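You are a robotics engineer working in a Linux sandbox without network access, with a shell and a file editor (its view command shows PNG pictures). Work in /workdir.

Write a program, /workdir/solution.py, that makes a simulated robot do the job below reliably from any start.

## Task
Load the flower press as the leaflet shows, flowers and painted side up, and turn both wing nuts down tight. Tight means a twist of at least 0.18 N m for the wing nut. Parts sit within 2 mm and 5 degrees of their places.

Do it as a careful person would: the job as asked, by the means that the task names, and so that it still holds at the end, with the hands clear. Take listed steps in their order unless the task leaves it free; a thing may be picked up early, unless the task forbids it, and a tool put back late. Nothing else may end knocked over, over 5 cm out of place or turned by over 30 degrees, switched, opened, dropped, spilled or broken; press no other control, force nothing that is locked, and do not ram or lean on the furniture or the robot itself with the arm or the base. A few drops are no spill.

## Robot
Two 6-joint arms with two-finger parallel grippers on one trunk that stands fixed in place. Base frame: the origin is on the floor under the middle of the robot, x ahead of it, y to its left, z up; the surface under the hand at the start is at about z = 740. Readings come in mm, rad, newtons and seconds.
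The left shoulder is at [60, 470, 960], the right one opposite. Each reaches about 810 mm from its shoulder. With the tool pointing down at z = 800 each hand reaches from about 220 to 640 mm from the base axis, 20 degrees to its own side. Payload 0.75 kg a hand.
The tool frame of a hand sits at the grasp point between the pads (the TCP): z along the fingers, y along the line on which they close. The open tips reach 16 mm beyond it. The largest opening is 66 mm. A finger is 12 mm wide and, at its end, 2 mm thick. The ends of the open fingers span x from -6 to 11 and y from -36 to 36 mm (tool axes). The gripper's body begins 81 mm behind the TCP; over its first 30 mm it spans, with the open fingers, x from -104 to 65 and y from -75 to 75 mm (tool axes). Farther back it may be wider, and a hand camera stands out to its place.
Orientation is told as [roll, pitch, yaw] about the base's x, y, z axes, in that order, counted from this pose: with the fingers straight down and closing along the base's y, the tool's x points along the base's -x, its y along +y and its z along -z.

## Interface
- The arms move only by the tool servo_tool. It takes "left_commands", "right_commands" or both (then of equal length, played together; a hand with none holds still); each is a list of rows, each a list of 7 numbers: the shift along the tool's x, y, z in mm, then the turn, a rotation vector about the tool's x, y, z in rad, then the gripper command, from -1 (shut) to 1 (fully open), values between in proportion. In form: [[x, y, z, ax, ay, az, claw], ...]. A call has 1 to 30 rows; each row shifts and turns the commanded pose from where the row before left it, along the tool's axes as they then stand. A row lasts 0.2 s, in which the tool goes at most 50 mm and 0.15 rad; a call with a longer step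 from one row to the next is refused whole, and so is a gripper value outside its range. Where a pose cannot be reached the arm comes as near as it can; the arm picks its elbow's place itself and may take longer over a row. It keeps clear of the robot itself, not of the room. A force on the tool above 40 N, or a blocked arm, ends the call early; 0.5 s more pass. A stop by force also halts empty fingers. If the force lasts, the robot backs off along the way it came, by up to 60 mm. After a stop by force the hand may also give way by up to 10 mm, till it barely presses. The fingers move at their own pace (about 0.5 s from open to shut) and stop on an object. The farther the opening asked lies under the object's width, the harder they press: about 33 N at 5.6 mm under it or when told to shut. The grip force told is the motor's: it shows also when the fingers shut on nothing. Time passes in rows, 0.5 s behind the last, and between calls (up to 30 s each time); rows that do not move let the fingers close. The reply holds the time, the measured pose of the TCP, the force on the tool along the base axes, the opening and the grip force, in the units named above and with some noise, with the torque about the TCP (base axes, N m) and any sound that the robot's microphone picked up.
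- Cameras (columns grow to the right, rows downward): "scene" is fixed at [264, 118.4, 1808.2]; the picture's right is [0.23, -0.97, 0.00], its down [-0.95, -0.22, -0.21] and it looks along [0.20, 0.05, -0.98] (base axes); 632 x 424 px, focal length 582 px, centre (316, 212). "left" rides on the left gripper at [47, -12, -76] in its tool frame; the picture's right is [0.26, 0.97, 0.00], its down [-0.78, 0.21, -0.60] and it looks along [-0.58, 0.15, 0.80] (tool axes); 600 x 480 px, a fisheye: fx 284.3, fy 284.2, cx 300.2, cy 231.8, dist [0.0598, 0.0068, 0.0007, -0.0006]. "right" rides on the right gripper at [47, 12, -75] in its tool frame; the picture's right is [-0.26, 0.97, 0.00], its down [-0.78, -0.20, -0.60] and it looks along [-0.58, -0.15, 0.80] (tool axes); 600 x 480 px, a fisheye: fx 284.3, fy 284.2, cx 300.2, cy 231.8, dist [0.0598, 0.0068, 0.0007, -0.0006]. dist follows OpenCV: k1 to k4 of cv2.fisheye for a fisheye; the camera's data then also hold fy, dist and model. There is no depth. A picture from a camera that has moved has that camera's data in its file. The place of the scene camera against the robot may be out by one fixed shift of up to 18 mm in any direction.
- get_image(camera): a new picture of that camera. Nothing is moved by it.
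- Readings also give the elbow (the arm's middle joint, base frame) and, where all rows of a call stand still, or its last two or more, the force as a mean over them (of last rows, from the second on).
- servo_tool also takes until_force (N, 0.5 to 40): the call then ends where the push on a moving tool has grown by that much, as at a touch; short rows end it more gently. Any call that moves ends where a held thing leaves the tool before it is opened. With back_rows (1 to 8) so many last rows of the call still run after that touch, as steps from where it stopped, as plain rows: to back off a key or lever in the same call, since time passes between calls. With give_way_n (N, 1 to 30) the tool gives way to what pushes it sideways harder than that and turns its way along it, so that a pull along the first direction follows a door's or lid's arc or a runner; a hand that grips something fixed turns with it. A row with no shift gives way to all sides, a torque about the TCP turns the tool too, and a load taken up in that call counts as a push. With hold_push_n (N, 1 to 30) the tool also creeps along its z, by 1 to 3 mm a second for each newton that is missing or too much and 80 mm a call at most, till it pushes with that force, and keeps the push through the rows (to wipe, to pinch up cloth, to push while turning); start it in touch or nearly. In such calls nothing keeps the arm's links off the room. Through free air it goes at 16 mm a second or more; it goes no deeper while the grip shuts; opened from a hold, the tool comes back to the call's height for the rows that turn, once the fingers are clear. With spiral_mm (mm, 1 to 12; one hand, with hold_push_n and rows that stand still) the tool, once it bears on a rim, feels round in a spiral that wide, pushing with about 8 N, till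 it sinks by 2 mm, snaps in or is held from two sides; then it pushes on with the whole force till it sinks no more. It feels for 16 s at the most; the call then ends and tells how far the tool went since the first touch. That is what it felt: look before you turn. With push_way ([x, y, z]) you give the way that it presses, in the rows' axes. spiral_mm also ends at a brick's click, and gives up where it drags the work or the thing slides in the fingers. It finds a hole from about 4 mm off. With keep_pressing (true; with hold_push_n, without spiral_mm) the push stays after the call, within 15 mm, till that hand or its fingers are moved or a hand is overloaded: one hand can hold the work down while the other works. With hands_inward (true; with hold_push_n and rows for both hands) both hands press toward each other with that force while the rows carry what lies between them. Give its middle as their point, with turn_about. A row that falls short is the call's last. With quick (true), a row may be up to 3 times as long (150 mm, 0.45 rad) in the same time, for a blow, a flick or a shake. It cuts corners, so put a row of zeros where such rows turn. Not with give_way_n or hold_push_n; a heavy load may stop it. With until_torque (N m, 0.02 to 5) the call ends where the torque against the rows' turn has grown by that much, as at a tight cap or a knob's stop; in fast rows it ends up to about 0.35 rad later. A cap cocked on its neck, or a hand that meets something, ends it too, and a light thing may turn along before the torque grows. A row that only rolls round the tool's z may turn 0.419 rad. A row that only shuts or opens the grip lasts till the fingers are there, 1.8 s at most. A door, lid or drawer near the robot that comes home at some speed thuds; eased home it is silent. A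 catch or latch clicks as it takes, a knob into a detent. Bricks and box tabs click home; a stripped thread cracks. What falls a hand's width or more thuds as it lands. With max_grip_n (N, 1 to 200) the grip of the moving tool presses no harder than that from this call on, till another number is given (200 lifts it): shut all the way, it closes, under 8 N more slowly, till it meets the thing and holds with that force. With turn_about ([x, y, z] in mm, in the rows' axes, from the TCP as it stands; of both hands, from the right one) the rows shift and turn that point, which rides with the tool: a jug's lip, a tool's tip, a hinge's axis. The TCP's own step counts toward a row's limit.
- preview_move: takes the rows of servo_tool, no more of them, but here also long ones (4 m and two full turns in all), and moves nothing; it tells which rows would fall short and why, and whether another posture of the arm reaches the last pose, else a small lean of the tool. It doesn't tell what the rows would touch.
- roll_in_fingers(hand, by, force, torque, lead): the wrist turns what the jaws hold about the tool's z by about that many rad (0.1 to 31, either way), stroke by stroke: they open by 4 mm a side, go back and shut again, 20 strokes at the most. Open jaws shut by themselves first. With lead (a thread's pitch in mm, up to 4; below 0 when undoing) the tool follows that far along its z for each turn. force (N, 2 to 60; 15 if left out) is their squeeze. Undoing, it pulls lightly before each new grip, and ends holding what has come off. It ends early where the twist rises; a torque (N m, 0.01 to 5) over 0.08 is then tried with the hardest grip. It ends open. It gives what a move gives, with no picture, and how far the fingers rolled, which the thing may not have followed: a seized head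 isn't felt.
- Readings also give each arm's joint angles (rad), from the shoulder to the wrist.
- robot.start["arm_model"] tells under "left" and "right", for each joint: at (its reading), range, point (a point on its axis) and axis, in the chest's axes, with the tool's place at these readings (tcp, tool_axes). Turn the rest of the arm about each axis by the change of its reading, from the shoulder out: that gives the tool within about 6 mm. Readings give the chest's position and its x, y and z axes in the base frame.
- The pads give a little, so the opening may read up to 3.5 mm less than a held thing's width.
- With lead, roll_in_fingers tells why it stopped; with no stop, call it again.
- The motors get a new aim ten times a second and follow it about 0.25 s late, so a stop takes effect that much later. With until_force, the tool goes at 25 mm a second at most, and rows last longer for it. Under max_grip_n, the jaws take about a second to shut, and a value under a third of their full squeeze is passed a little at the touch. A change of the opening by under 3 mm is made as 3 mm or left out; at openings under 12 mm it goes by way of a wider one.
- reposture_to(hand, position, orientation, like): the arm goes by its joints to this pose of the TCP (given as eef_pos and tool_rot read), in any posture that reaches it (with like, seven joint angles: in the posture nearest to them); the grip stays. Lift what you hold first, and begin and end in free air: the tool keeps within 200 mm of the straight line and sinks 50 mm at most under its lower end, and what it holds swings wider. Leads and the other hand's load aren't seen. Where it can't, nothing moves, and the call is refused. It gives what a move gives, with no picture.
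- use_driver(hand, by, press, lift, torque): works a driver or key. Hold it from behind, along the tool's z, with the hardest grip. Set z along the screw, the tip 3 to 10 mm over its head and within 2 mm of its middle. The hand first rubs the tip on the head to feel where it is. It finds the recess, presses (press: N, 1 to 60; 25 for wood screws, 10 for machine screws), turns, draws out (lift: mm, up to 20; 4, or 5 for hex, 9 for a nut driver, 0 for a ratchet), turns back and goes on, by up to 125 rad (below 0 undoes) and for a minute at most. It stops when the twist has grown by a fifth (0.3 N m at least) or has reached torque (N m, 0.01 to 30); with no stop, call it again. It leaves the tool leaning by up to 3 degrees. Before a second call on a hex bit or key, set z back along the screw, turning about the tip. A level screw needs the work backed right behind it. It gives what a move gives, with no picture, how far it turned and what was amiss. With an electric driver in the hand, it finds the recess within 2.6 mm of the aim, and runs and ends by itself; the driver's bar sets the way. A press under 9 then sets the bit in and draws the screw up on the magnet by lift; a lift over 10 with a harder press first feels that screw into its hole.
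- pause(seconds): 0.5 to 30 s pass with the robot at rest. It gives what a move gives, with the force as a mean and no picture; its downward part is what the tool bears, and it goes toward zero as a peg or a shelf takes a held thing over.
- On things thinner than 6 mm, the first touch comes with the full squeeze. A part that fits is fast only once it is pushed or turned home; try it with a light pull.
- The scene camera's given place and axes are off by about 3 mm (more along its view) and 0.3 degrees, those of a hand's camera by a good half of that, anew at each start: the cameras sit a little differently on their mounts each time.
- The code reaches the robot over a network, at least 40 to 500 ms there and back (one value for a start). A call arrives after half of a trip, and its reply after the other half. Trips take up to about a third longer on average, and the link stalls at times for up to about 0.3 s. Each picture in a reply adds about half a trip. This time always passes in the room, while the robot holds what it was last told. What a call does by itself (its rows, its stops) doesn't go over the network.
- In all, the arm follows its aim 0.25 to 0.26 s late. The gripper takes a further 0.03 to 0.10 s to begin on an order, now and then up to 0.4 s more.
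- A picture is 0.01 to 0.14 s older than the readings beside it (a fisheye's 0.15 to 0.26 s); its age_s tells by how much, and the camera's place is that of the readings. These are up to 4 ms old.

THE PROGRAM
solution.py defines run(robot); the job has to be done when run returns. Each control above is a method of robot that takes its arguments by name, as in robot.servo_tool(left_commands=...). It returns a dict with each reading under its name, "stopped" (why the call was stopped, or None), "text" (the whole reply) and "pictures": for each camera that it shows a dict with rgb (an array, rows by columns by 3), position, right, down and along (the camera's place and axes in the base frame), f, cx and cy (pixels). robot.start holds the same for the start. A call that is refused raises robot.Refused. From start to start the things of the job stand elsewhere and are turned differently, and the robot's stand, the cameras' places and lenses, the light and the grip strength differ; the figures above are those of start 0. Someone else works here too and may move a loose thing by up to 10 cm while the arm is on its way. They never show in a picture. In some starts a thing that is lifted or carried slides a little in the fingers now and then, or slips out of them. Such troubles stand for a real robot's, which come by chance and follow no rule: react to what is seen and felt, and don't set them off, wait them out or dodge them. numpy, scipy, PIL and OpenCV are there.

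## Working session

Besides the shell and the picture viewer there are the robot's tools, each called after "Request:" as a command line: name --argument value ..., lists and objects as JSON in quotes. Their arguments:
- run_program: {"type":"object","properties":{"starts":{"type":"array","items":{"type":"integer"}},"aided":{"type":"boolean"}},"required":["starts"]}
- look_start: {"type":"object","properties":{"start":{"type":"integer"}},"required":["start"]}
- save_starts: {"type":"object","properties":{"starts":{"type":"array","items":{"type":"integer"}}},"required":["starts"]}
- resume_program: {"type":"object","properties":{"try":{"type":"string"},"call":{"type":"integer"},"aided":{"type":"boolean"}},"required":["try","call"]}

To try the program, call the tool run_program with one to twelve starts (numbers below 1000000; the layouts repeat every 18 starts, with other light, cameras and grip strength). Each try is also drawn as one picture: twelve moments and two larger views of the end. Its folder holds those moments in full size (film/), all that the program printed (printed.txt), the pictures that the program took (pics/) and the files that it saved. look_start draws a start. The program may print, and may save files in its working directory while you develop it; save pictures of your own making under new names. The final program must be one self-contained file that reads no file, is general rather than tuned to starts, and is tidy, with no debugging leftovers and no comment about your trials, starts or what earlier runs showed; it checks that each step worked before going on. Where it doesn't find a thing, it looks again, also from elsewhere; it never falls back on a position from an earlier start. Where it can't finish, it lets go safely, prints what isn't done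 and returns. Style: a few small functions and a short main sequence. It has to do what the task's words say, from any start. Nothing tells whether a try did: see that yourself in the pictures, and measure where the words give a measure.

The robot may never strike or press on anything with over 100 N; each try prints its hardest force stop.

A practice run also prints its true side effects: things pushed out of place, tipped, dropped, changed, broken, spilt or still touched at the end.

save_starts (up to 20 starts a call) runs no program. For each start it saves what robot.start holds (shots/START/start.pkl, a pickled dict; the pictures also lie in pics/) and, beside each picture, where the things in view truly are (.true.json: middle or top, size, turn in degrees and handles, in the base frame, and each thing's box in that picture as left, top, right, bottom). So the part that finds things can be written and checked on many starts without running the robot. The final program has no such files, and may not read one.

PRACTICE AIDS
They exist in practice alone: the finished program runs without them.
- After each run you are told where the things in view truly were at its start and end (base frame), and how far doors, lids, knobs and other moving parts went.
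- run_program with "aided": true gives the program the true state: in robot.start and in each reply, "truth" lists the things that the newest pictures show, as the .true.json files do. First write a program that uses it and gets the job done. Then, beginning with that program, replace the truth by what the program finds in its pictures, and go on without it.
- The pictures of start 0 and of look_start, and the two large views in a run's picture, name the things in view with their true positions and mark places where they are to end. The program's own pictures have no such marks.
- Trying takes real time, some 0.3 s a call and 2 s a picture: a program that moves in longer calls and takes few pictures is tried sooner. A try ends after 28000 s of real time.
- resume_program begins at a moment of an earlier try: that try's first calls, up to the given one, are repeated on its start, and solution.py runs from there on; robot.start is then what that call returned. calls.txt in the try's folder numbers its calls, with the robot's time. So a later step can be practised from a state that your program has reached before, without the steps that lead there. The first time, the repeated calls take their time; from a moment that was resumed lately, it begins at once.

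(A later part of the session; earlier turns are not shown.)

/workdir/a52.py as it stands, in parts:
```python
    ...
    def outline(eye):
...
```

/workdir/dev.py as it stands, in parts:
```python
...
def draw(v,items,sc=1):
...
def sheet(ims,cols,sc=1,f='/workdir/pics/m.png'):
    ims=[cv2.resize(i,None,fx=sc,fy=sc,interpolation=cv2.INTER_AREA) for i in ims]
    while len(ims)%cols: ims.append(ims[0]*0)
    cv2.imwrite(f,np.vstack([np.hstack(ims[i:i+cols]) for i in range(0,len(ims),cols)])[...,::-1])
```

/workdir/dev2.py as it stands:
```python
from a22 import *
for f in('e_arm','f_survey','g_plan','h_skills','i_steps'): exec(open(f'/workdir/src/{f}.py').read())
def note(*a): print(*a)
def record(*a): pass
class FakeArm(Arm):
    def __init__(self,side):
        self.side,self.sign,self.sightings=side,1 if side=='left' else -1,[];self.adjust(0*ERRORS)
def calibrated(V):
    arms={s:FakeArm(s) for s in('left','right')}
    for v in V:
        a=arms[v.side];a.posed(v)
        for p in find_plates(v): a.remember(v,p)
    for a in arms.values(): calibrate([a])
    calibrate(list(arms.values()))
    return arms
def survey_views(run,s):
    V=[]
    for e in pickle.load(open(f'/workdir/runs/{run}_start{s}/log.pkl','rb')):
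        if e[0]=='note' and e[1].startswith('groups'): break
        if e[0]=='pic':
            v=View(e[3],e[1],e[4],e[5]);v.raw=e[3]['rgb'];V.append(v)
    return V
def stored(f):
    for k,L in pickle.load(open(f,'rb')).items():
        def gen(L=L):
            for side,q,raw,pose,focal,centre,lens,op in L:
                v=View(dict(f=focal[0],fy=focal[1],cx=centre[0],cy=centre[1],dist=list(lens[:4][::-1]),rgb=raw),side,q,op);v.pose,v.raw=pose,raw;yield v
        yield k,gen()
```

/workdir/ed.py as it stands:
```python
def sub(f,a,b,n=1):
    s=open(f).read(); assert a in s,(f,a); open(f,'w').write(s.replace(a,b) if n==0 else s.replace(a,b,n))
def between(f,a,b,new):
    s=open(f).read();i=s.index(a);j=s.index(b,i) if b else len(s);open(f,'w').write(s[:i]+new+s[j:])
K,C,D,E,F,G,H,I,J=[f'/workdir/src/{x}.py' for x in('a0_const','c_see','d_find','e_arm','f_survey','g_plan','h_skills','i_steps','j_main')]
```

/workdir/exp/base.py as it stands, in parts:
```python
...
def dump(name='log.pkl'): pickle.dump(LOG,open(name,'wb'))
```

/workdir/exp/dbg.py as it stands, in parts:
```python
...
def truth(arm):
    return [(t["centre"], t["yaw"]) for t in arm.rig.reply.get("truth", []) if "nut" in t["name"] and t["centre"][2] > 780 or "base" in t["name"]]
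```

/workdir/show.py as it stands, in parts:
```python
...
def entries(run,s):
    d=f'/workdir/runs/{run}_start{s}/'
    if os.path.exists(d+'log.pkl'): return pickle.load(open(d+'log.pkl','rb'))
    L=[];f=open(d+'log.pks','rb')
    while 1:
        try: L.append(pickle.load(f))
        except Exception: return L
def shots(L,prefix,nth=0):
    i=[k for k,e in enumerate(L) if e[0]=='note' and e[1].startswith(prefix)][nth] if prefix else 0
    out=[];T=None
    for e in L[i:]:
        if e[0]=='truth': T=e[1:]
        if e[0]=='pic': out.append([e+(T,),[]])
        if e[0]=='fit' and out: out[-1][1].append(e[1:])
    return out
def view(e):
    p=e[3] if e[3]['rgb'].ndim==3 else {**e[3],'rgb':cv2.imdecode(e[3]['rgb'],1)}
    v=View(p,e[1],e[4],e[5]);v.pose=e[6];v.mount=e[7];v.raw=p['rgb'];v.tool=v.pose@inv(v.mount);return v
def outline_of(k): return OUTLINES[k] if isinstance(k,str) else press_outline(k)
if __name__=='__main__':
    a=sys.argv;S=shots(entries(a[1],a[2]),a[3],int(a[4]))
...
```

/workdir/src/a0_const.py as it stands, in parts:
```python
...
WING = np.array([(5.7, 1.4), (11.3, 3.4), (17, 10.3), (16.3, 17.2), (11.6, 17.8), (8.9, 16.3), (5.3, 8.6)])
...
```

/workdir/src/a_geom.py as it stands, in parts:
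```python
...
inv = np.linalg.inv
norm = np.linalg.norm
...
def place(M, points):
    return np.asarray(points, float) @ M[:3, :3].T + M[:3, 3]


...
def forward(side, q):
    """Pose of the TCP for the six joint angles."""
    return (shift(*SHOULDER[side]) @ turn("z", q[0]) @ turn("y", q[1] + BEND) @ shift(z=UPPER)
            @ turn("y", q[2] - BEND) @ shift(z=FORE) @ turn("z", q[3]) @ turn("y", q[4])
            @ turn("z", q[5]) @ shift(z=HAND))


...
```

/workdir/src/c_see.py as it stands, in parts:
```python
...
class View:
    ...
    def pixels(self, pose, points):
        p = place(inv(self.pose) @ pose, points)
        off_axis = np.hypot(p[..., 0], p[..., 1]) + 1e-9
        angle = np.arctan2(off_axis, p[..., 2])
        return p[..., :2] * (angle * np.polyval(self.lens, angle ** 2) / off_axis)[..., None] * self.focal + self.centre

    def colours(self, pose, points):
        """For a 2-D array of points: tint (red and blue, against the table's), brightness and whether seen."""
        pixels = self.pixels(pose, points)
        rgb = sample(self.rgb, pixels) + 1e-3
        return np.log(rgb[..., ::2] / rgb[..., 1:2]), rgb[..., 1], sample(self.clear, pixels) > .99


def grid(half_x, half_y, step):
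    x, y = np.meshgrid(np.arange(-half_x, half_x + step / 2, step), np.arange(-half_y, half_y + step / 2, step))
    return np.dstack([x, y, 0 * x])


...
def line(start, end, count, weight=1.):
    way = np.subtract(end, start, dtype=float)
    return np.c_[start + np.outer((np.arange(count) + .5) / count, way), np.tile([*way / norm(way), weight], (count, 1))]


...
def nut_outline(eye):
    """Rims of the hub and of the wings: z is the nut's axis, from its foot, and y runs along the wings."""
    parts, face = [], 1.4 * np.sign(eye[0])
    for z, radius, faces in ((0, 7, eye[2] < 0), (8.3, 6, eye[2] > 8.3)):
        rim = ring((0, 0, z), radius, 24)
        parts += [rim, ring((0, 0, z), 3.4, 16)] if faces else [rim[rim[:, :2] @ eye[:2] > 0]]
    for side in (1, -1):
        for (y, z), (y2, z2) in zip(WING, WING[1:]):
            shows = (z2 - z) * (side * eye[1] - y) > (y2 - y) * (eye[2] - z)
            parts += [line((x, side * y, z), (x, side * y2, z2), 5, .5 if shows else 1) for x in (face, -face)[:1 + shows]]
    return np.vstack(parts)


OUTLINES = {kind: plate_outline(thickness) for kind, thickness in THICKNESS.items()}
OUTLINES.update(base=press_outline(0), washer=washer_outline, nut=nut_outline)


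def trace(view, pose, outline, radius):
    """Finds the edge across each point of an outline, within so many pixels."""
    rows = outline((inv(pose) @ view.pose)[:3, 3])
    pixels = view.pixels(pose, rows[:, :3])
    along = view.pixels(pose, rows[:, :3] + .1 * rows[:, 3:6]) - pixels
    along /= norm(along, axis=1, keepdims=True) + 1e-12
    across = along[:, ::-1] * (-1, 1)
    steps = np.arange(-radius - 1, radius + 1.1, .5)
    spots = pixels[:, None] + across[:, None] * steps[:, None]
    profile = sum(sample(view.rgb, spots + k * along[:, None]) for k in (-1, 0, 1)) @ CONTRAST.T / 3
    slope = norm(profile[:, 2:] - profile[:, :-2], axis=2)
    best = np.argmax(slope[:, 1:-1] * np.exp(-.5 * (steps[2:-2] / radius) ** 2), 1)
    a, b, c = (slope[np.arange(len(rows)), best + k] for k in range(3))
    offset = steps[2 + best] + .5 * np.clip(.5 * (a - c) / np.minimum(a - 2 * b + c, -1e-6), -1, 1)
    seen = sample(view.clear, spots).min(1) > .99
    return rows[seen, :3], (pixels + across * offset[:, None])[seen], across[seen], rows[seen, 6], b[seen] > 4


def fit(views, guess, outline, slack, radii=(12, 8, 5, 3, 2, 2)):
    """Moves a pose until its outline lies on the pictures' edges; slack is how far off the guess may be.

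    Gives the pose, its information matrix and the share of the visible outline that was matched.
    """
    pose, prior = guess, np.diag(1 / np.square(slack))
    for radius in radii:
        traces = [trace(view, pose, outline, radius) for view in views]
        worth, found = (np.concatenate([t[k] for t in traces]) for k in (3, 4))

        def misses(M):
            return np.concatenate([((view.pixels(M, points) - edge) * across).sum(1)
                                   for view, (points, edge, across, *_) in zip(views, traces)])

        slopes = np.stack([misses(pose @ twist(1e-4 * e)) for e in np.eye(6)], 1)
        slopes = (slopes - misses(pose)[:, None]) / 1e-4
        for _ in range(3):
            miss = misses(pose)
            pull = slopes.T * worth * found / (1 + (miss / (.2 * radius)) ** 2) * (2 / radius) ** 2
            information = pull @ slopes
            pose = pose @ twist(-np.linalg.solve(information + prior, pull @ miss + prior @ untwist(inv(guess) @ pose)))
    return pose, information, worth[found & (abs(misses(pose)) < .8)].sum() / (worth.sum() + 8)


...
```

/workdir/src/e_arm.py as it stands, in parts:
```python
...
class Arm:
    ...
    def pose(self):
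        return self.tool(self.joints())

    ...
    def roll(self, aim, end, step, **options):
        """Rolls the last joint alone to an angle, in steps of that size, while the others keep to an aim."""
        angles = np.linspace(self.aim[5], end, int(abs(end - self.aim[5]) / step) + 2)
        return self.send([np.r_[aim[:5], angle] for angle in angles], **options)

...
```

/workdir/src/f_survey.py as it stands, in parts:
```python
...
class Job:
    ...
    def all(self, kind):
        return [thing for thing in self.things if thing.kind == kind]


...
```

View /workdir/pics/m.png

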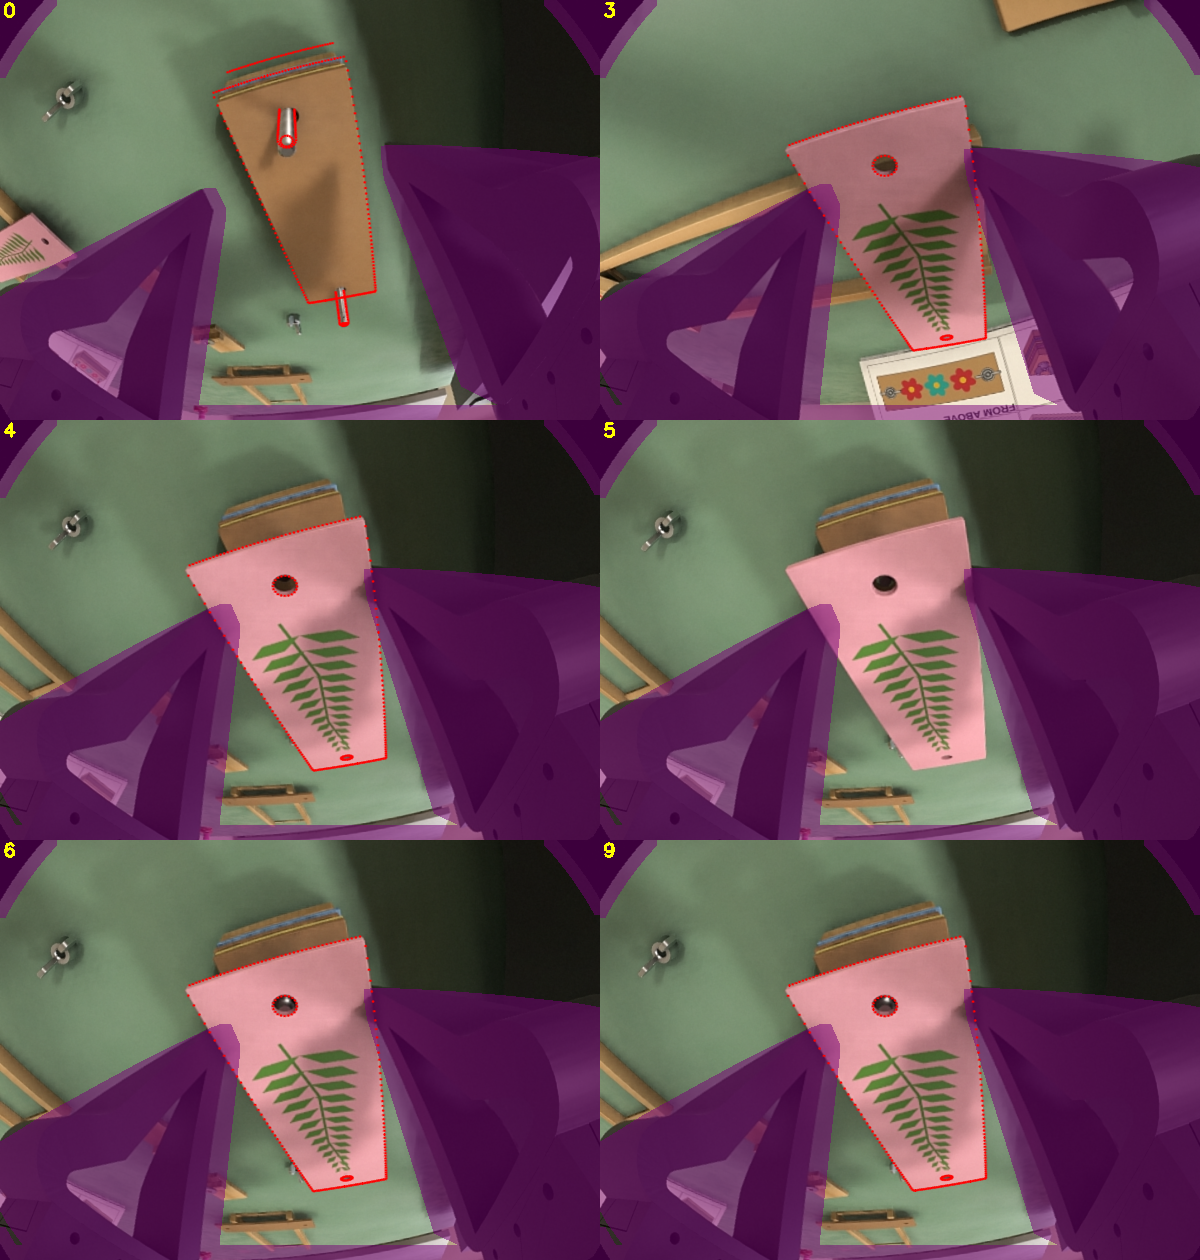

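```bash
cd /workdir && cat > a61.py <<'EOF'
from show import *
L=entries(sys.argv[1],sys.argv[2])
T=None;pre=None
for e in L:
    if e[0]=='truth': pre,T=T,e[1]
    if e[0]=='note' and e[1].startswith('SUNK'):
        print(e[1][:30],[(t['name'][:8],t['centre'],t['yaw']) for t in T if t['centre'][0]<300 and (t['centre'][2]>790 or 'base' in t['name'])])
print(T[0])
EOF
python a61.py 026 6
```

```text
SUNK pad [8.26 7.64] [0.6, -1. [('press ba', [287.0, -1.0, 771.0], -98.0), ('cardboar', [286.0, 0.0, 795.0], -98.0)]
SUNK daisy [8.74 7.74] [-0.3,  [('press ba', [287.0, -2.0, 771.0], -98.0), ('daisy bl', [286.0, -3.0, 795.0], 82.0)]
SUNK pad [6.42 5.48] [-0.8, -1 [('press ba', [286.0, -3.0, 771.0], -98.0), ('cardboar', [286.0, -4.0, 798.0], 82.0)]
SUNK violet [9.17 8.32] [0.4,  [('press ba', [286.0, -3.0, 771.0], -98.0), ('violet b', [285.0, -2.0, 794.0], -98.0)]
SUNK pad [7.02 5.92] [-1.0, 0. [('press ba', [285.0, -2.0, 771.0], -98.0), ('cardboar', [284.0, -1.0, 797.0], -98.0)]
SUNK fern [-0.14 -0.56] [-3.4, [('press ba', [285.0, -2.0, 771.0], -98.0), ('fern blo', [284.0, -5.0, 804.0], 82.0)]
SUNK fern [-0.58 -0.76] [1.6,  [('press ba', [285.0, -2.0, 771.0], -98.0), ('fern blo', [284.0, -5.0, 804.0], 82.0)]
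SUNK fern [7.34 7.18] [-0.7, 0 [('press ba', [285.0, -3.0, 771.0], -98.0), ('fern blo', [284.0, -3.0, 796.0], 82.0)]
SUNK pad [6.84 6.39] [-3.1, 4. [('press ba', [284.0, -2.0, 771.0], -98.0), ('cardboar', [284.0, -1.0, 797.0], -98.0)]
SUNK board [4.59 5.73] [2.3, 4 [('press ba', [284.0, -3.0, 771.0], -98.0), ('painted ', [283.0, -3.0, 802.0], -98.0)]
SUNK washer [6.17] [-2.0, 3.9, [('press ba', [284.0, -3.0, 771.0], -98.0), ('washer', [274.0, -72.0, 796.0], 173.0)]
SUNK washer [7.79] [0.3, -0.4, [('press ba', [284.0, -1.0, 771.0], -97.0), ('washer', [275.0, -70.0, 792.0], 173.0), ('washer', [292.0, 69.0, 795.0], 171.0)]
{'name': 'press base', 'centre': [283.0, -1.0, 771.0], 'size': [170.0, 54.0, 62.0], 'yaw': -97.0, 'tilt': 0, 'foot_top_z': [740.0, 802.0]}
```

```bash
cd /workdir && cat > a62.py <<'EOF'
from show import *
S=shots(entries(sys.argv[1],sys.argv[2]),sys.argv[3],int(sys.argv[4]))
ims=[]
for k,(x,y) in eval(sys.argv[5]):
    e,F=S[k];v=view(e);z=6
    im=draw(v,[('',p,outline_of(kk)) for kk,p in F],z)
    raw=cv2.resize(v.raw,None,fx=z,fy=z,interpolation=cv2.INTER_CUBIC)
    for i in(raw,im): ims.append(i[(y-32)*z:(y+32)*z,(x-25)*z:(x+25)*z].copy())
sheet(ims,4,1)
EOF
python a62.py 026 6 'STEP add_layer fern' 0 '[(0,(287,132)),(0,(343,305)),(6,(285,165)),(6,(347,335))]'
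```

```text
(no output)
```

View /workdir/pics/m.png

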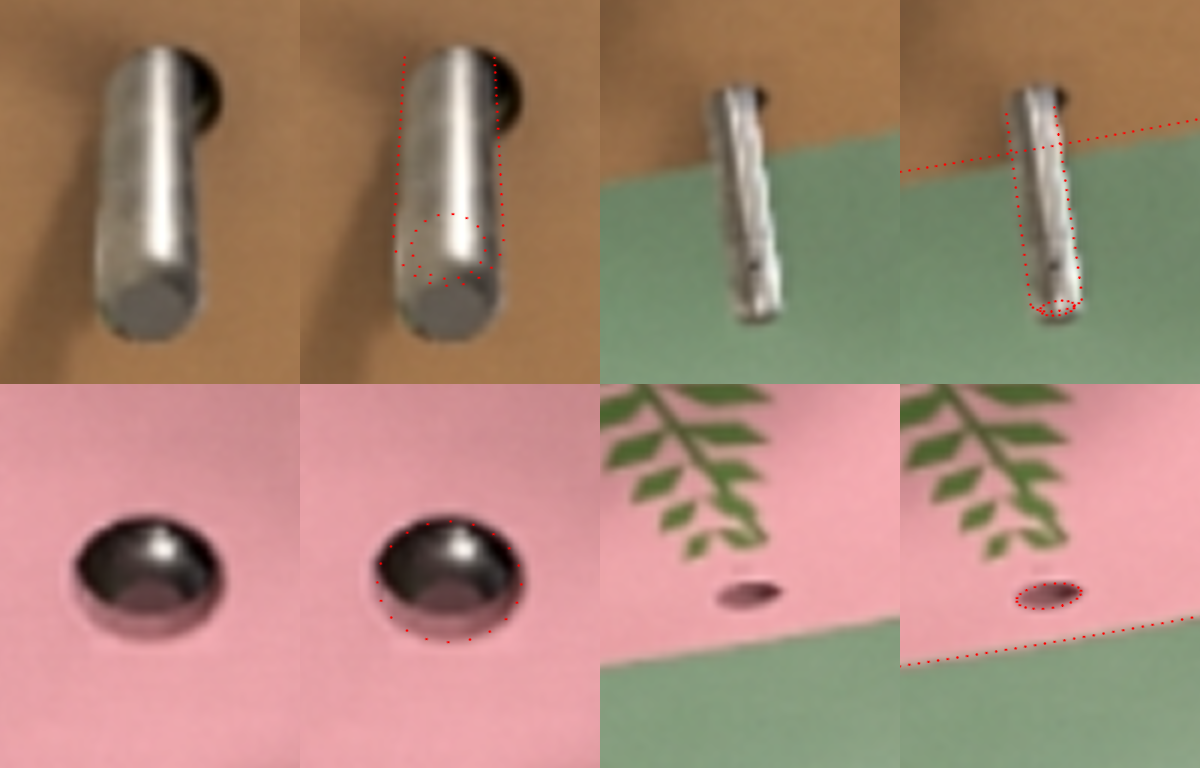

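```bash
cd /workdir && cat > a63.py <<'EOF'
from show import *
def fits(run,starts,prefix):
    """(start, view, pose, note, truth) of the fits whose note begins so"""
    for s in starts:
        last=None;n=None
        for e in entries(run,s):
            if e[0]=='truth': T=e[1]
            if e[0]=='pic': last=e
            if e[0]=='note': n=e[1]
            if e[0]=='fit' and n.startswith(prefix): yield s,last,e,n,T
def crop(v,pose,outline,centre,mm=28,px=190,label='',dots=True):
    c=v.pixels(pose,[centre])[0];d=norm(place(pose,centre)-v.pose[:3,3]);z=px/(2*mm*284/d)
    A=np.array([[z,0,px/2-z*c[0]],[0,z,px/2-z*c[1]]]);im=cv2.warpAffine(v.raw,A,(px,px),flags=cv2.INTER_CUBIC)
    if dots:
        for p in v.pixels(pose,outline((inv(pose)@v.pose)[:3,3])[:,:3]): 
            x,y=np.round(A@[*p,1]).astype(int)
            if 0<=x<px and 0<=y<px: im[y,x]=(255,0,0)
    cv2.putText(im,label,(2,12),0,.4,(255,255,0),1);return im
ALL=[0,1,2,4,5,6,7,10,14]
if __name__=='__main__':
    import re
    ims=[]
    for s,e,f,n,T in fits('026',ALL,sys.argv[1]):
        m=float(re.search(r'\] (\d\.\d+)',n).group(1))
        if eval(sys.argv[2]): ims.append(crop(view(e),f[2],OUTLINES[f[1]],(0,0,9 if f[1]=='nut' else 0),28 if f[1]=='nut' else 16,200,f'{s} {m}'))
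    print(len(ims));sheet(ims[:42],7,1)
EOF
python a63.py 'refit nut' 'm<.58'
```

```text
22
```

View /workdir/pics/m.png

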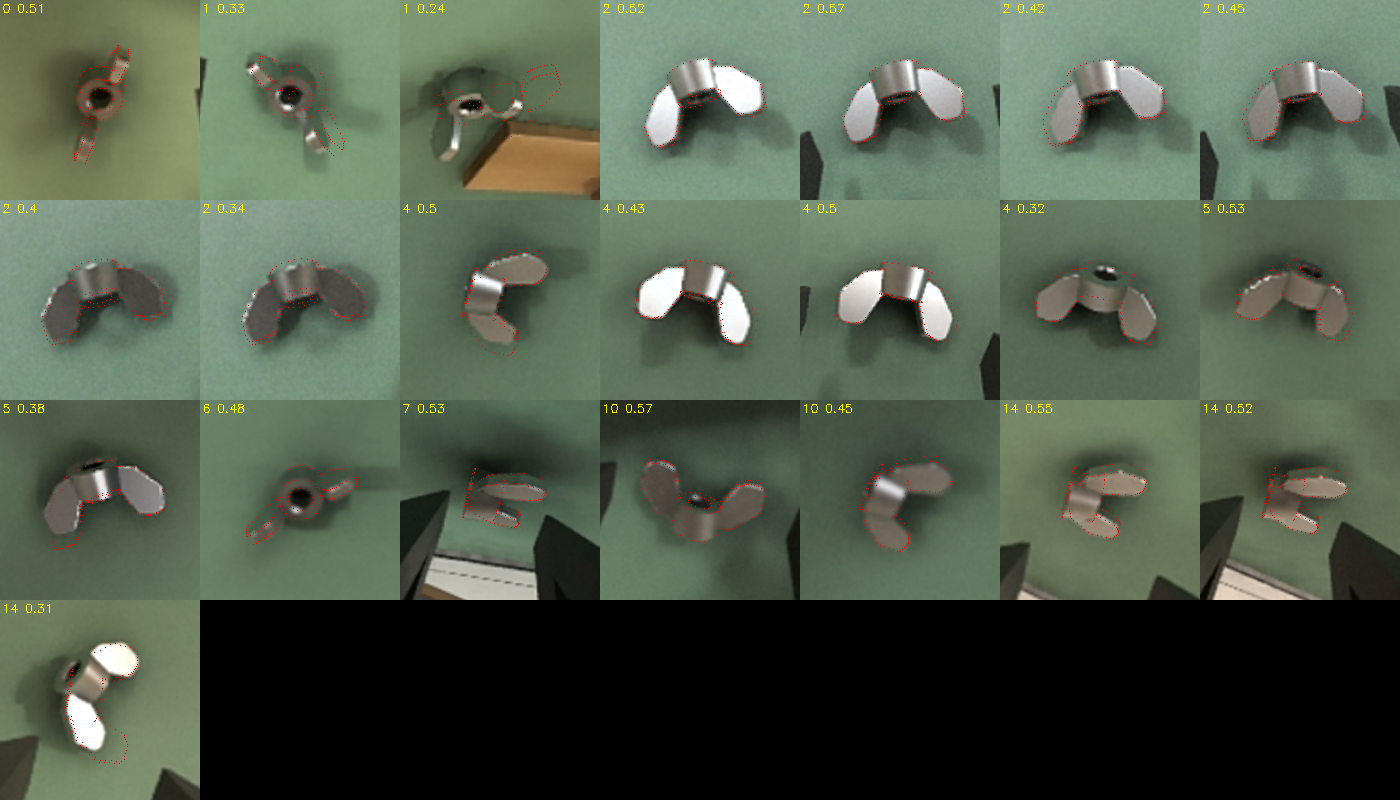

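```bash
cd /workdir && python a63.py 'in hand nut' 'True'; cat > a64.py <<'EOF'
from show import *
import collections
C=collections.Counter()
for s in [0,1,2,4,5,6,7,9,10,14]:
    seen=set()
    for e in entries('026',s):
        if e[0]=='truth':
            for t in e[1]:
                if t['name']=='wing nut' and t['foot_top_z'][0]<741: seen.add((t['centre'][2],t['tilt'],*t['foot_top_z'],*t['size'],*[k for k in t if k not in('name','centre','size','yaw','tilt','foot_top_z')]))
    C.update(seen)
for k,v in sorted(C.items()): print(k,v)
EOF
python a64.py
```

```text
40
(746.0, 119, 735.0, 756.0, 34.0, 14.0, 18.0) 6
(747.0, 90, 735.0, 758.0, 34.0, 14.0, 18.0) 6
(747.0, 90, 740.0, 754.0, 34.0, 14.0, 18.0) 10
(749.0, 0, 740.0, 758.0, 34.0, 14.0, 18.0) 7
```

View /workdir/pics/m.png

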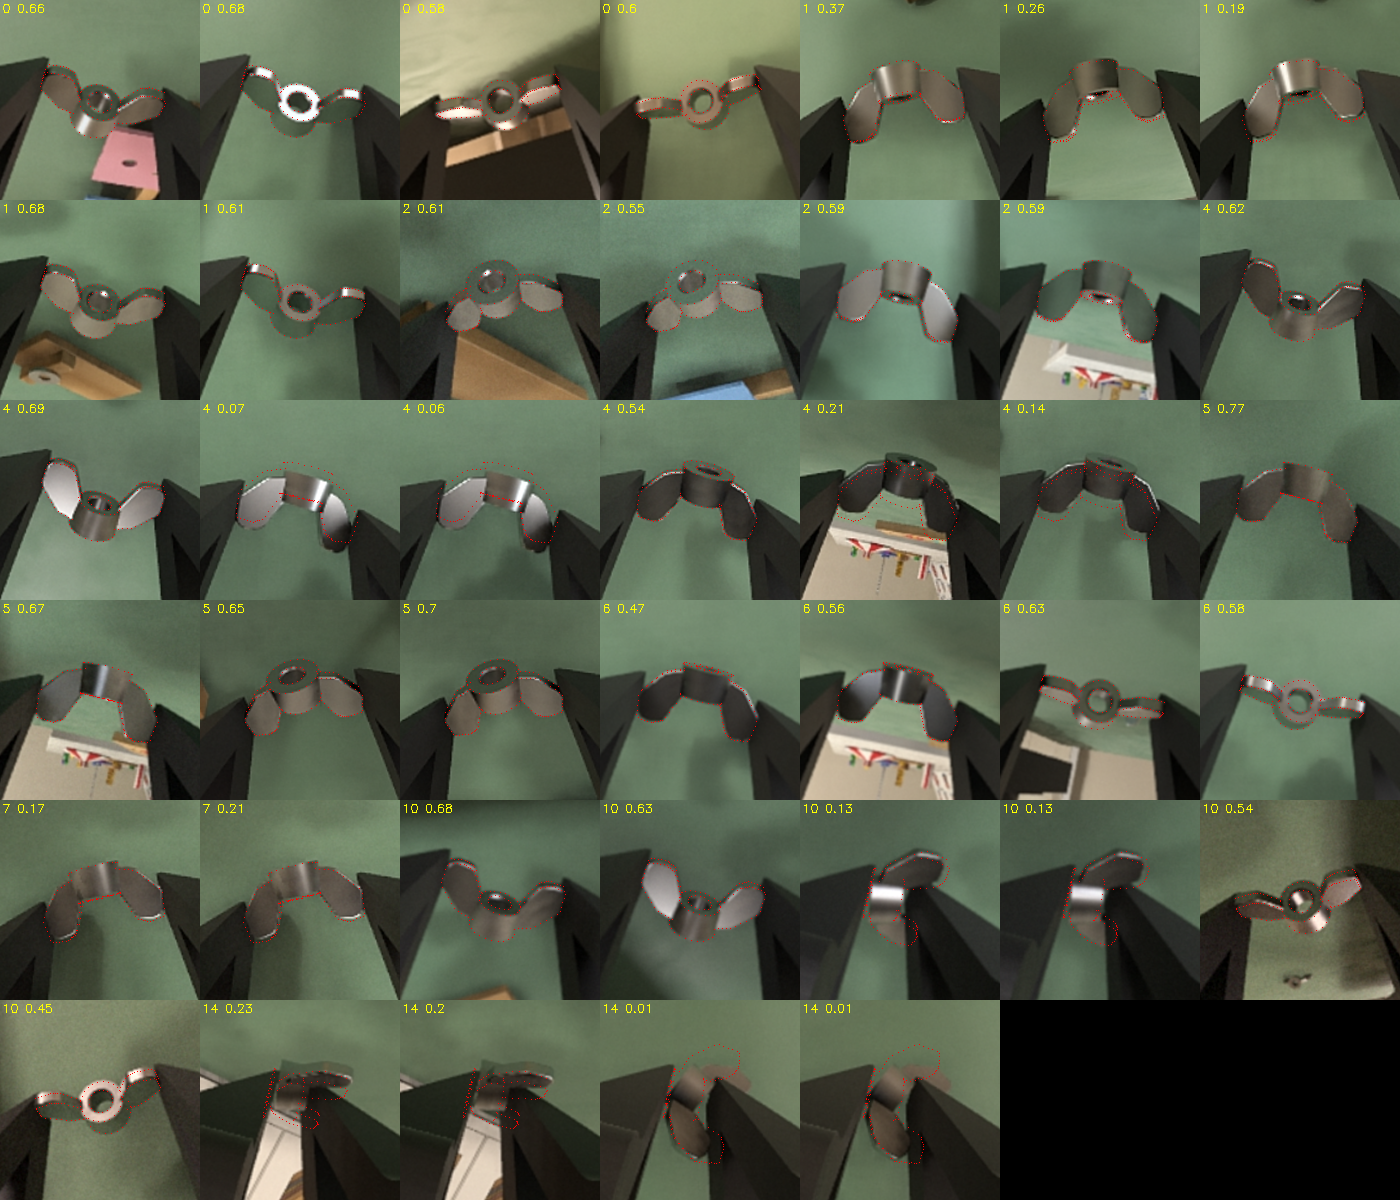

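```bash
cd /workdir && cat > a65.py <<'EOF'
from show import *
import re
for s in eval(sys.argv[2]):
    L=entries(sys.argv[1],s);n=0;out=[];first={};last={};held=None;step=''
    for i,e in enumerate(L):
        if e[0]=='note':
            t=e[1]
            if t.startswith('STEP'): step=' '.join(t.split()[1:3])
            if t.startswith('at grasp'): n+=1
            if t.startswith('stopped'):
                mv=next(x for x in L[i:] if x[0]=='move');z=[forward(mv[1],q)[2,3] for q in mv[2:5]]
                out.append(f'grasp {n} [{step}] {t[8:70]} z {z[0]:.0f}->{z[2]:.0f}')
            if t.startswith('in hand') and 'nut' not in t:
                v=np.array(re.search(r'\[(.*?)\]',t).group(1).split(),float)
                if abs(v[:3]).max()>2: out.append(f'grasp {n} [{step}] slide {v[:3].round(1)} {v[3:].round()}')
        if e[0]=='truth' and n==0:
            for t in e[1]:
                if t['name']=='wing nut': first[t['centre'][0]//20,t['centre'][1]//20]=t['foot_top_z'][0]
    print(s,'grasps',n,'nuts at first',list(first.values()));print(*['   '+o for o in out],sep='\n')
EOF
python a65.py 026 '[0,1,2,4,5,6,7,9,10,14]'
```

```text
0 grasps 16 nuts at first [740.0, 740.0]
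   grasp 3 [bring_base t] slide [-1.4 -1.2  2.2] [ 18. -11.  19.]
   grasp 3 [bring_base t] slide [ 2.3 -1.5  1.3] [-23. -85.   9.]
   grasp 4 [add_layer pad] left stopped in row 7 (left hand): the held thing left the too z 798->852
   grasp 7 [add_layer pad] left stopped in row 6 (left hand): the held thing left the too z 768->796
1 grasps 14 nuts at first [740.0, 740.0]
   grasp 3 [bring_base t] slide [3.8 0.4 0. ] [ 18. -93.  -8.]
   grasp 7 [add_layer violet] slide [ 0.2  0.7 -3.5] [74. -8.  8.]
2 grasps 4 nuts at first [740.0, 740.0]

4 grasps 15 nuts at first [740.0, 740.0]
   grasp 2 [clear_site t] left stopped in row 3 (left hand): the held thing left the too z 758->767
5 grasps 14 nuts at first [740.0, 740.0]
   grasp 3 [clear_site t] right stopped in row 3 (right hand): the held thing left the t z 759->766
   grasp 4 [bring_base t] slide [ 3.8 -1.   5.1] [-15. -85.  -1.]
6 grasps 14 nuts at first [740.0, 740.0]

7 grasps 15 nuts at first [740.0, 740.0]
   grasp 3 [bring_base t] slide [ 4.4 -1.5  6.9] [-30. -81.  -7.]
   grasp 9 [add_layer pad] slide [-2.1 -0.1 -1.6] [-3. -5. -3.]
   grasp 10 [add_layer fern] slide [-2.8  1.4 -0.5] [ -3. -21.   5.]
9 grasps 0 nuts at first [740.0, 740.0]

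10 grasps 16 nuts at first [740.0, 740.0]
   grasp 4 [bring_base t] slide [ 4.9 -1.5  2.7] [ -29. -108.    4.]
   grasp 4 [bring_base t] slide [-0.4 -0.1  4.1] [-6.  0. -2.]
14 grasps 14 nuts at first [740.0, 740.0]
   grasp 2 [bring_base t] slide [ 2.2 -1.2 -0.8] [-18. -48.  -0.]
```

```bash
cd /workdir && cat > a66.py <<'EOF'
from show import *
ims=[]
for s,nth in ((0,0),(0,1),(4,0),(5,0)):
    L=entries('026',s)
    i=[k for k,e in enumerate(L) if e[0]=='note' and e[1].startswith('stopped')][nth]
    pre=[e for e in L[:i] if e[0]=='pic'][-1];T=[e for e in L[:i] if e[0]=='truth'][-1][1]
    tool=pre[6]@inv(pre[7]);t0=min(T,key=lambda t:norm(np.array(t['centre'])-tool[:3,3]))
    print(s,[e[1] for e in L[i-12:i] if e[0]=='note'][-2:]);print('  before',t0['name'],t0['centre'],t0['yaw'],t0['tilt'])
    for k,e in enumerate(L[i:]):
        if e[0]=='truth':
            c=[t for t in e[1] if t['name']==t0['name'] and norm(np.array(t['centre'])-t0['centre'])<70]
            if c: print('  after',c[0]['centre'],c[0]['yaw'],c[0]['tilt'],c[0]['foot_top_z']);break
    ims.append(view(pre).raw[:420])
sheet(ims,2,1)
EOF
python a66.py; sed -n '/stopped/=' runs/026_start0/calls.txt | head; head -c 600 runs/026_start0/calls.txt
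```

```text
0 ['at grasp [-0.53 -0.9  -0.53 -1.47 -1.06  0.89]', 'in hand pad [ 0.49 -1.1   0.15 -1.7   5.07 -1.46] 0.91 53.4 [-24.42  -0.14   9.83]']
  before cardboard pad [444.0, 487.0, 786.0] 3.0 0
  after [440.0, 484.0, 756.0] 3.0 0 [754.0, 758.0]
0 ['refit pad [-0.23 -0.01  0.31 -3.97 -0.75 -5.28] 0.93', 'at grasp [-0.35 -0.62  0.02 -0.92  2.9  -5.23]']
  before cardboard pad [441.0, 484.0, 756.0] 3.0 0
  after [440.0, 481.0, 756.0] 3.0 0 [754.0, 758.0]
4 ['refit nut [ 0.07  0.17  0.49  9.7  16.28 10.54] 0.68', 'at grasp [-0.59  0.35 -0.57 -3.47 -2.16  1.91]']
  before wing nut [350.0, 209.0, 747.0] 133.0 90
  after [351.0, 210.0, 747.0] 118.0 90 [735.0, 758.0]
5 ['refit nut [ -0.01   0.38  -0.17  -0.53  15.46 -23.83] 0.65', 'at grasp [ 0.2  -0.42  0.37  5.13  2.33 -2.72]']
  before wing nut [314.0, -283.0, 747.0] 90.0 90
  after [299.0, -270.0, 746.0] -176.0 119 [735.0, 756.0]
1 4.6 s servo_tool
2 6.2 s servo_tool
3 11.0 s servo_tool
4 11.1 s get_image
5 13.8 s servo_tool
6 13.9 s get_image
7 16.6 s servo_tool
8 16.7 s get_image
9 19.3 s servo_tool
10 19.4 s get_image
11 22.2 s servo_tool
12 22.3 s get_image
13 25.1 s servo_tool
14 25.2 s get_image
15 27.7 s servo_tool
16 27.8 s get_image
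17 31.7 s servo_tool
18 31.7 s get_image
19 35.2 s servo_tool
20 35.3 s get_image
21 38.8 s servo_tool
22 38.9 s get_image
23 42.7 s servo_tool
24 42.7 s get_image
25 46.7 s servo_tool
26 46.8 s get_image
27 51.0 s servo_tool
28 51.1 s get_image
29 53.8 s servo_tool
30 60.2 s servo
```

View /workdir/pics/m.png

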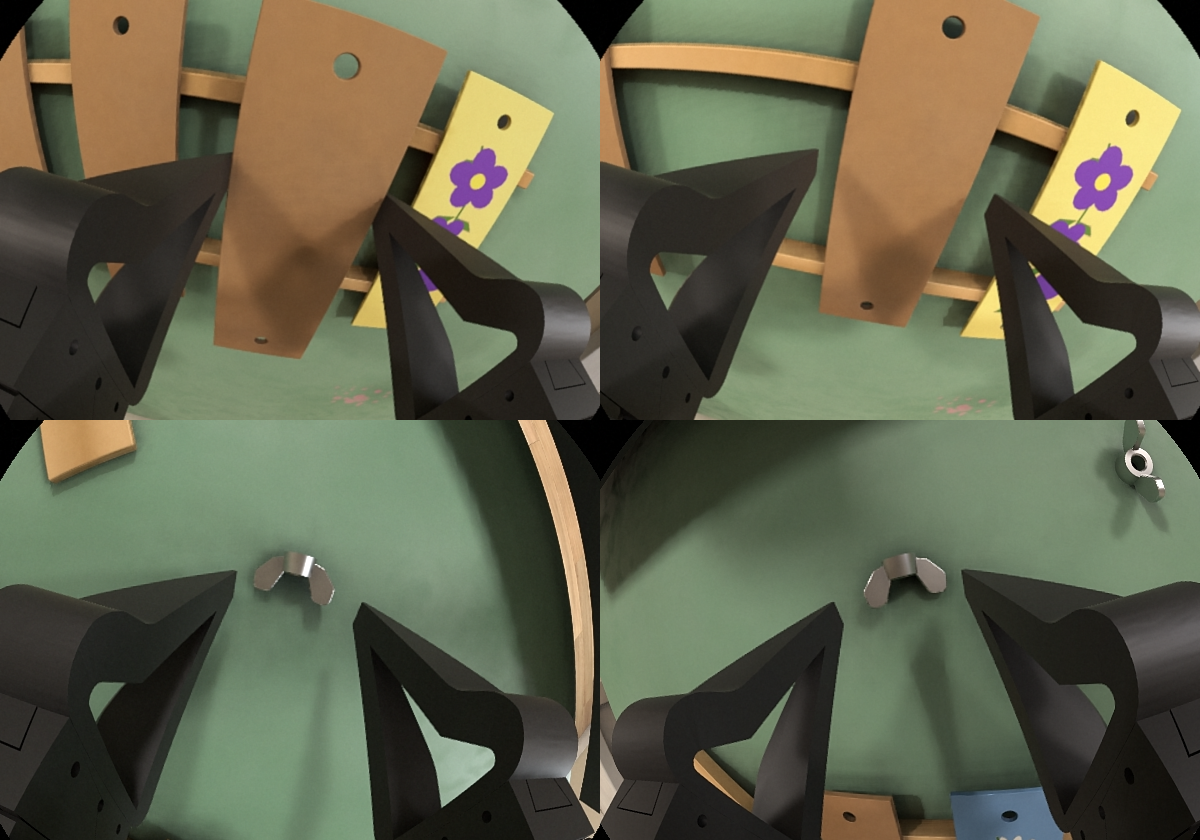

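```bash
cd /workdir && cat > a67.py <<'EOF'
from show import *
import re
for s in eval(sys.argv[2]):
    known=[(t['name'],np.array(t['centre'][:2])) for t in truth(s%18)];goals=[];out=[];step=''
    for e in entries(sys.argv[1],s):
        if e[0]=='note' and e[1].startswith('STEP'): step=' '.join(e[1].split()[1:3])
        if e[0]=='note' and e[1].startswith('plan ('): goals.append(np.array(re.findall(r'\[(.*?)\]',e[1])[-1].split(','),float)[:2])
        if e[0]=='truth':
            for t in e[1]:
                c=np.array(t['centre'][:2])
                if t['foot_top_z'][0]<756 and not any(n==t['name'] and norm(c-p)<8 for n,p in known) and not any(norm(c-g)<20 for g in goals):
                    known.append((t['name'],c));out.append(f"{t['name']}{c.astype(int)} {step}")
    print(s,*out,sep=' | ')
EOF
python a67.py 026 '[0,1,2,4,5,6,7,9,10,14]'
```

```text
0 | drying rest[447 445] survey t | tape roll[850 640] add_layer pad | leaflet[841  64] add_layer pad | cardboard pad[440 481] add_layer pad
1 | drying rest[512 385] survey t | leaflet[822 109] survey t | wing nut[350 -71] clear_site t | tape roll[850 590] clear_site t
2 | drying rest[584 413] survey t | leaflet[816 176] survey t
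4 | drying rest[552 361] survey t | leaflet[830 123] survey t | wing nut[489 106] clear_site t | tape roll[900 590] add_layer violet
5 | drying rest[554 306] survey t | tape roll[850 540] survey t | leaflet[816 -40] survey t
6 | drying rest[541 455] survey t | tape roll[900 640] survey t
7 | drying rest[ 563 -173] survey t | leaflet[837 133] clear_site t | tape roll[900 640] add_layer violet
9 | drying rest[545 340] survey t | tape roll[850 540] survey t | leaflet[856 -55] survey t
10 | drying rest[ 551 -172] survey t | tape roll[850 640] survey t | wing nut[290 332] clear_site t | leaflet[838 246] clear_site t
14 | drying rest[451 524] survey t | leaflet[875 302] clear_site t | wing nut[635 136] start_nut -70
```

```bash
cd /workdir && awk '/STEP add_washer/,/END/' runs/026_start10/notes.txt | grep -v "^groups" | sed 's/np.float64//g; s/array//g; s/  */ /g' | cut -c1-130 | head -13; python show.py 026 10 'STEP add_washer' 0 '[1,2,3,4,6,7]' 100 40 500 360 1 3; python a61.py 026 10 | grep washer | cut -c1-200
```

```text
STEP add_washer -70 t 1205.5 call 594
plan ('left', 'washer', ([441., 139., 756.]), 0.0, (2.7), ([269., -70., 798.]))
press [0.52 0.5 0.47 0.59 0.4 4.09] [ 0.15 -0.69 -0.02 0.12 -0.1 0.64] 0.65 0.48
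press [-0.26 -0.26 2.74 1.66 1.28 1.24] [ 0.26 -0.17 -0.01 0.02 0.02 0.05] 0.69 0.47
refit washer [-0.15 -0.04 -0.1 0.89 -4.8 0. ] 0.81
refit washer [-0.4 0.25 -0.11 -0.38 -4.55 0. ] 0.74
at grasp [ 0.47 1.04 0. -1.63 -2.22 -0.02]
in hand washer [ 0.27 1.03 0.01 -0.14 1.9 0. ] 0.53 17.0 [ 2.34 -0.02 11. ]
in hand washer [ 0.16 0.29 -0.02 -2.99 -5.76 0. ] 0.67 17.0 [ 2.44 0.3 10.99]
lined up 2 [-0.1 0.19] [6.7]
in hand washer [-0.21 0.07 -0. 0.18 0.18 0. ] 0.56 17.0 [ 2.22 0.37 10.99]
SUNK washer [-1.05] [-0.3, 3.5, 0.6]
TROUBLE the washer did not go over its bolt
SUNK washer [-1.05] [-0.3, 3.5 [('press ba', [272.0, 1.0, 771.0], 90.0), ('washer', [273.0, -69.0, 806.0], 92.0)]
SUNK washer [1.59] [-6.5, 17.9 [('press ba', [272.0, 1.0, 771.0], 90.0), ('washer', [273.0, -67.0, 803.0], 93.0)]
SUNK washer [6.61] [-6.4, 15.4 [('press ba', [271.0, 3.0, 771.0], 90.0), ('washer', [271.0, -66.0, 798.0], 93.0)]
```

View /workdir/pics/m.png

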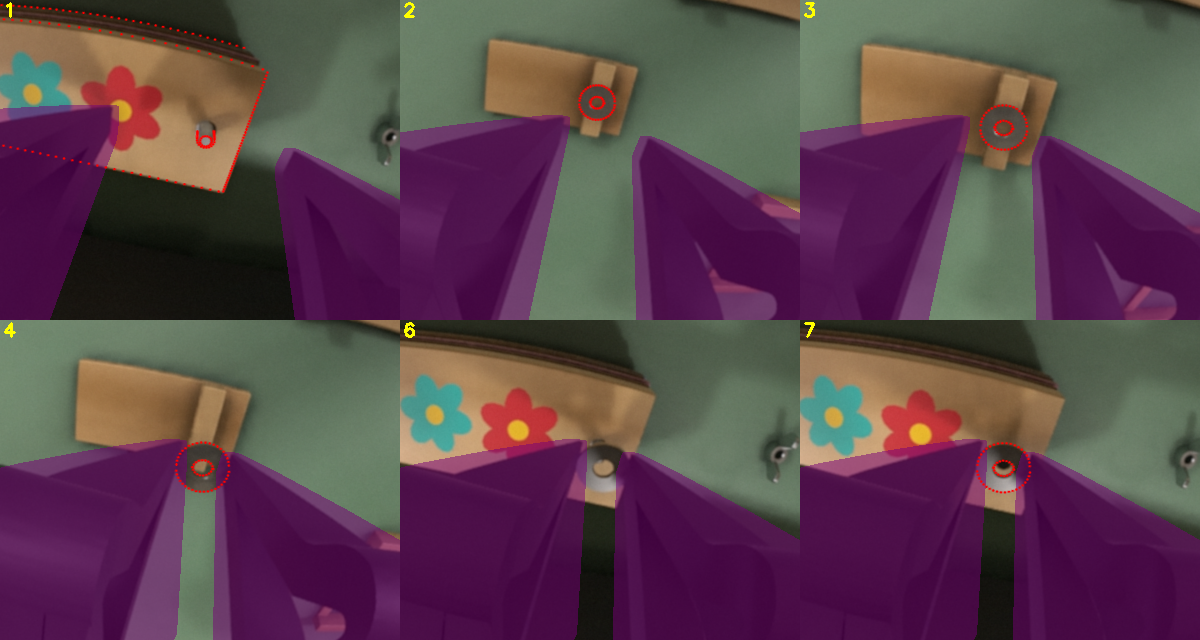

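```bash
cd /workdir
cat dev.py a22.py | head -60; sed -n 1,30p tab.py
```

```text
import pickle,glob,time,sys
for f in('a_geom','a0_const','c_see','d_find'): exec(open(f'/workdir/src/{f}.py').read())
from tab import truth
np.set_printoptions(precision=2,suppress=True,linewidth=200)
NAMES={'cardboard pad':'pad','daisy blotter':'daisy','violet blotter':'violet','fern blotter':'fern','painted board':'board','press base':'base','washer':'washer','wing nut':'nut'}
def pics(run,s):
    for e in pickle.load(open(f'/workdir/runs/{run}_start{s}/log.pkl','rb')):
        if e[0]=='pic':
            v=View(e[3],e[1],e[4],66);v.pose=forward(e[1],e[4])@MOUNT[e[1]];v.tag,v.raw=e[2],e[3]['rgb'];yield v
def draw(v,items,sc=1):
    im=v.raw.copy();im[v.clear<1]=im[v.clear<1]//2+np.array([60,0,60],np.uint8)
    im=cv2.resize(im,None,fx=sc,fy=sc,interpolation=cv2.INTER_CUBIC)
    for name,pose,ol in items:
        uv=v.pixels(pose,ol((inv(pose)@v.pose)[:3,3])[:,:3])
        for u in uv:
            if np.all(abs(u)<3000): cv2.circle(im,tuple(np.round(((u+.5)*sc-.5)*16).astype(int)),10,(255,0,0),-1,cv2.LINE_AA,4)
        if name: cv2.putText(im,name,tuple((uv.mean(0)*sc).astype(int)),0,.5,(255,255,0),2)
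    return im
def sheet(ims,cols,sc=1,f='/workdir/pics/m.png'):
    ims=[cv2.resize(i,None,fx=sc,fy=sc,interpolation=cv2.INTER_AREA) for i in ims]
    while len(ims)%cols: ims.append(ims[0]*0)
    cv2.imwrite(f,np.vstack([np.hstack(ims[i:i+cols]) for i in range(0,len(ims),cols)])[...,::-1])
from dev import *
def pics2(run,s):
    for e in pickle.load(open(f'/workdir/runs/{run}_start{s}/log.pkl','rb')):
        if e[0]=='pic':
            v=View(e[3],e[1],e[4],e[5]);v.pose=e[6];v.mount=e[7];v.raw=e[3]['rgb'];yield v
if __name__=='__main__':
    V=list(pics2('010',0));print(len(V))
    spot=flat(255.54,8.74,751.07,-1.5626)
    sheet([draw(v,[('',spot,base_outline)]) for v in V[32:44]],4,.7)
import json,pickle,numpy as np
def truth(s):
    out=[]
    for c in ('scene','left','right'):
        for t in json.load(open(f'shots/{s}/pics/000_{c}.true.json'))['things']:
            if not any(o['name']==t['name'] and np.allclose(o['centre'],t['centre']) for o in out): out.append(t)
    return out
if __name__=='__main__':
  for s in range(18):
    d=pickle.load(open(f'shots/{s}/start.pkl','rb'))
    print('==',s,d['left_eef_pos'],d['right_eef_pos'],d['chest position'],d['pictures']['scene']['position'],d['pictures']['scene']['f'], d['arm_model']['left']['point'][1], d['arm_model']['right']['point'][1])
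    for t in sorted(truth(s),key=lambda t:t['name']):
        print('  ',t['name'],t['centre'],t['yaw'],t['tilt'],t['foot_top_z'], {k:v for k,v in t.items() if k not in('name','centre','yaw','tilt','foot_top_z','box')})
```

```bash
cd /workdir && python - <<'EOF'
from ed import *
sub(C,'''            parts += [line((x, side * y, z), (x, side * y2, z2), 5, .5 if shows else 1) for x in (face, -face)[:1 + shows]]
    return np.vstack(parts)
''','''            parts += [line((x, side * y, z), (x, side * y2, z2), 5, .5 if shows else 1) for x in (face, -face)[:1 + shows]]
    rows = np.vstack(parts)
    sight = eye - rows[:, :3]
    x, y, z = (rows[:, :3] + np.arange(1, 26.)[:, None, None] * sight / norm(sight, axis=1, keepdims=True)).T
    hub = (abs(np.hypot(x, y) - 5) < 1.7 - z / 8.3) & (abs(z - 4.15) < 4)
    wing = (abs(x) < 1.2) & np.all([(z2 - z1) * (abs(y) - y1) < (y2 - y1) * (z - z1) for (y1, z1), (y2, z2) in zip(WING, np.roll(WING, -1, 0))], 0)
    return rows[~np.any(hub | wing, 1)]
''')
between(C,'def trace(','    steps = np.arange','''def project(view, pose, outline):
    """The rows of an outline, their pixels and the directions along them in the picture."""
    rows = outline((inv(pose) @ view.pose)[:3, 3])
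    pixels = view.pixels(pose, rows[:, :3])
    along = view.pixels(pose, rows[:, :3] + .1 * rows[:, 3:6]) - pixels
    return rows, pixels, along / (norm(along, axis=1, keepdims=True) + 1e-12)


def trace(view, pose, outline, radius):
    """Finds the edge across each point of an outline, within so many pixels."""
    rows, pixels, along = project(view, pose, outline)
    across = along[:, ::-1] * (-1, 1)
''')
sub(C,'def fit(views, guess, outline, slack, radii=(12, 8, 5, 3, 2, 2)):','def fit(views, guess, outline, slack, radii=(12, 8, 5, 3, 2, 2), start=None):')
sub(C,'pose, prior = guess, np.diag','pose, prior = guess if start is None else start, np.diag')
EOF
cat > a68.py <<'EOF'
# dataset of near views of nuts on the table
from show import *
D=[]
for s in [0,1,2,4,5,6,7,9,10,14]:
    for e,F in shots(entries('026',s),''):
        v=None
        for t in e[8][0]:
            c=np.array(t['centre'])
            if t['name']=='wing nut' and c[2]<750 and norm(c-e[6][:3,3])<230:
                v=v or view(e);pts=c+grid(16,16,4)
                if v.colours(np.eye(4),pts)[2].mean()>.85 and norm(v.pixels(np.eye(4),c)-v.centre)<250 and e[6][2,3]-740>.55*norm(c-e[6][:3,3]): D.append((s,e[:8],t))
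import collections;print(len(D),collections.Counter((t['tilt'],t['foot_top_z'][0]) for s,e,t in D))
pickle.dump(D,open('nuts1.pkl','wb'))
EOF
python a68.py
```

```text
174 Counter({(0, 740.0): 65, (119, 735.0): 61, (90, 740.0): 33, (90, 735.0): 15})
```

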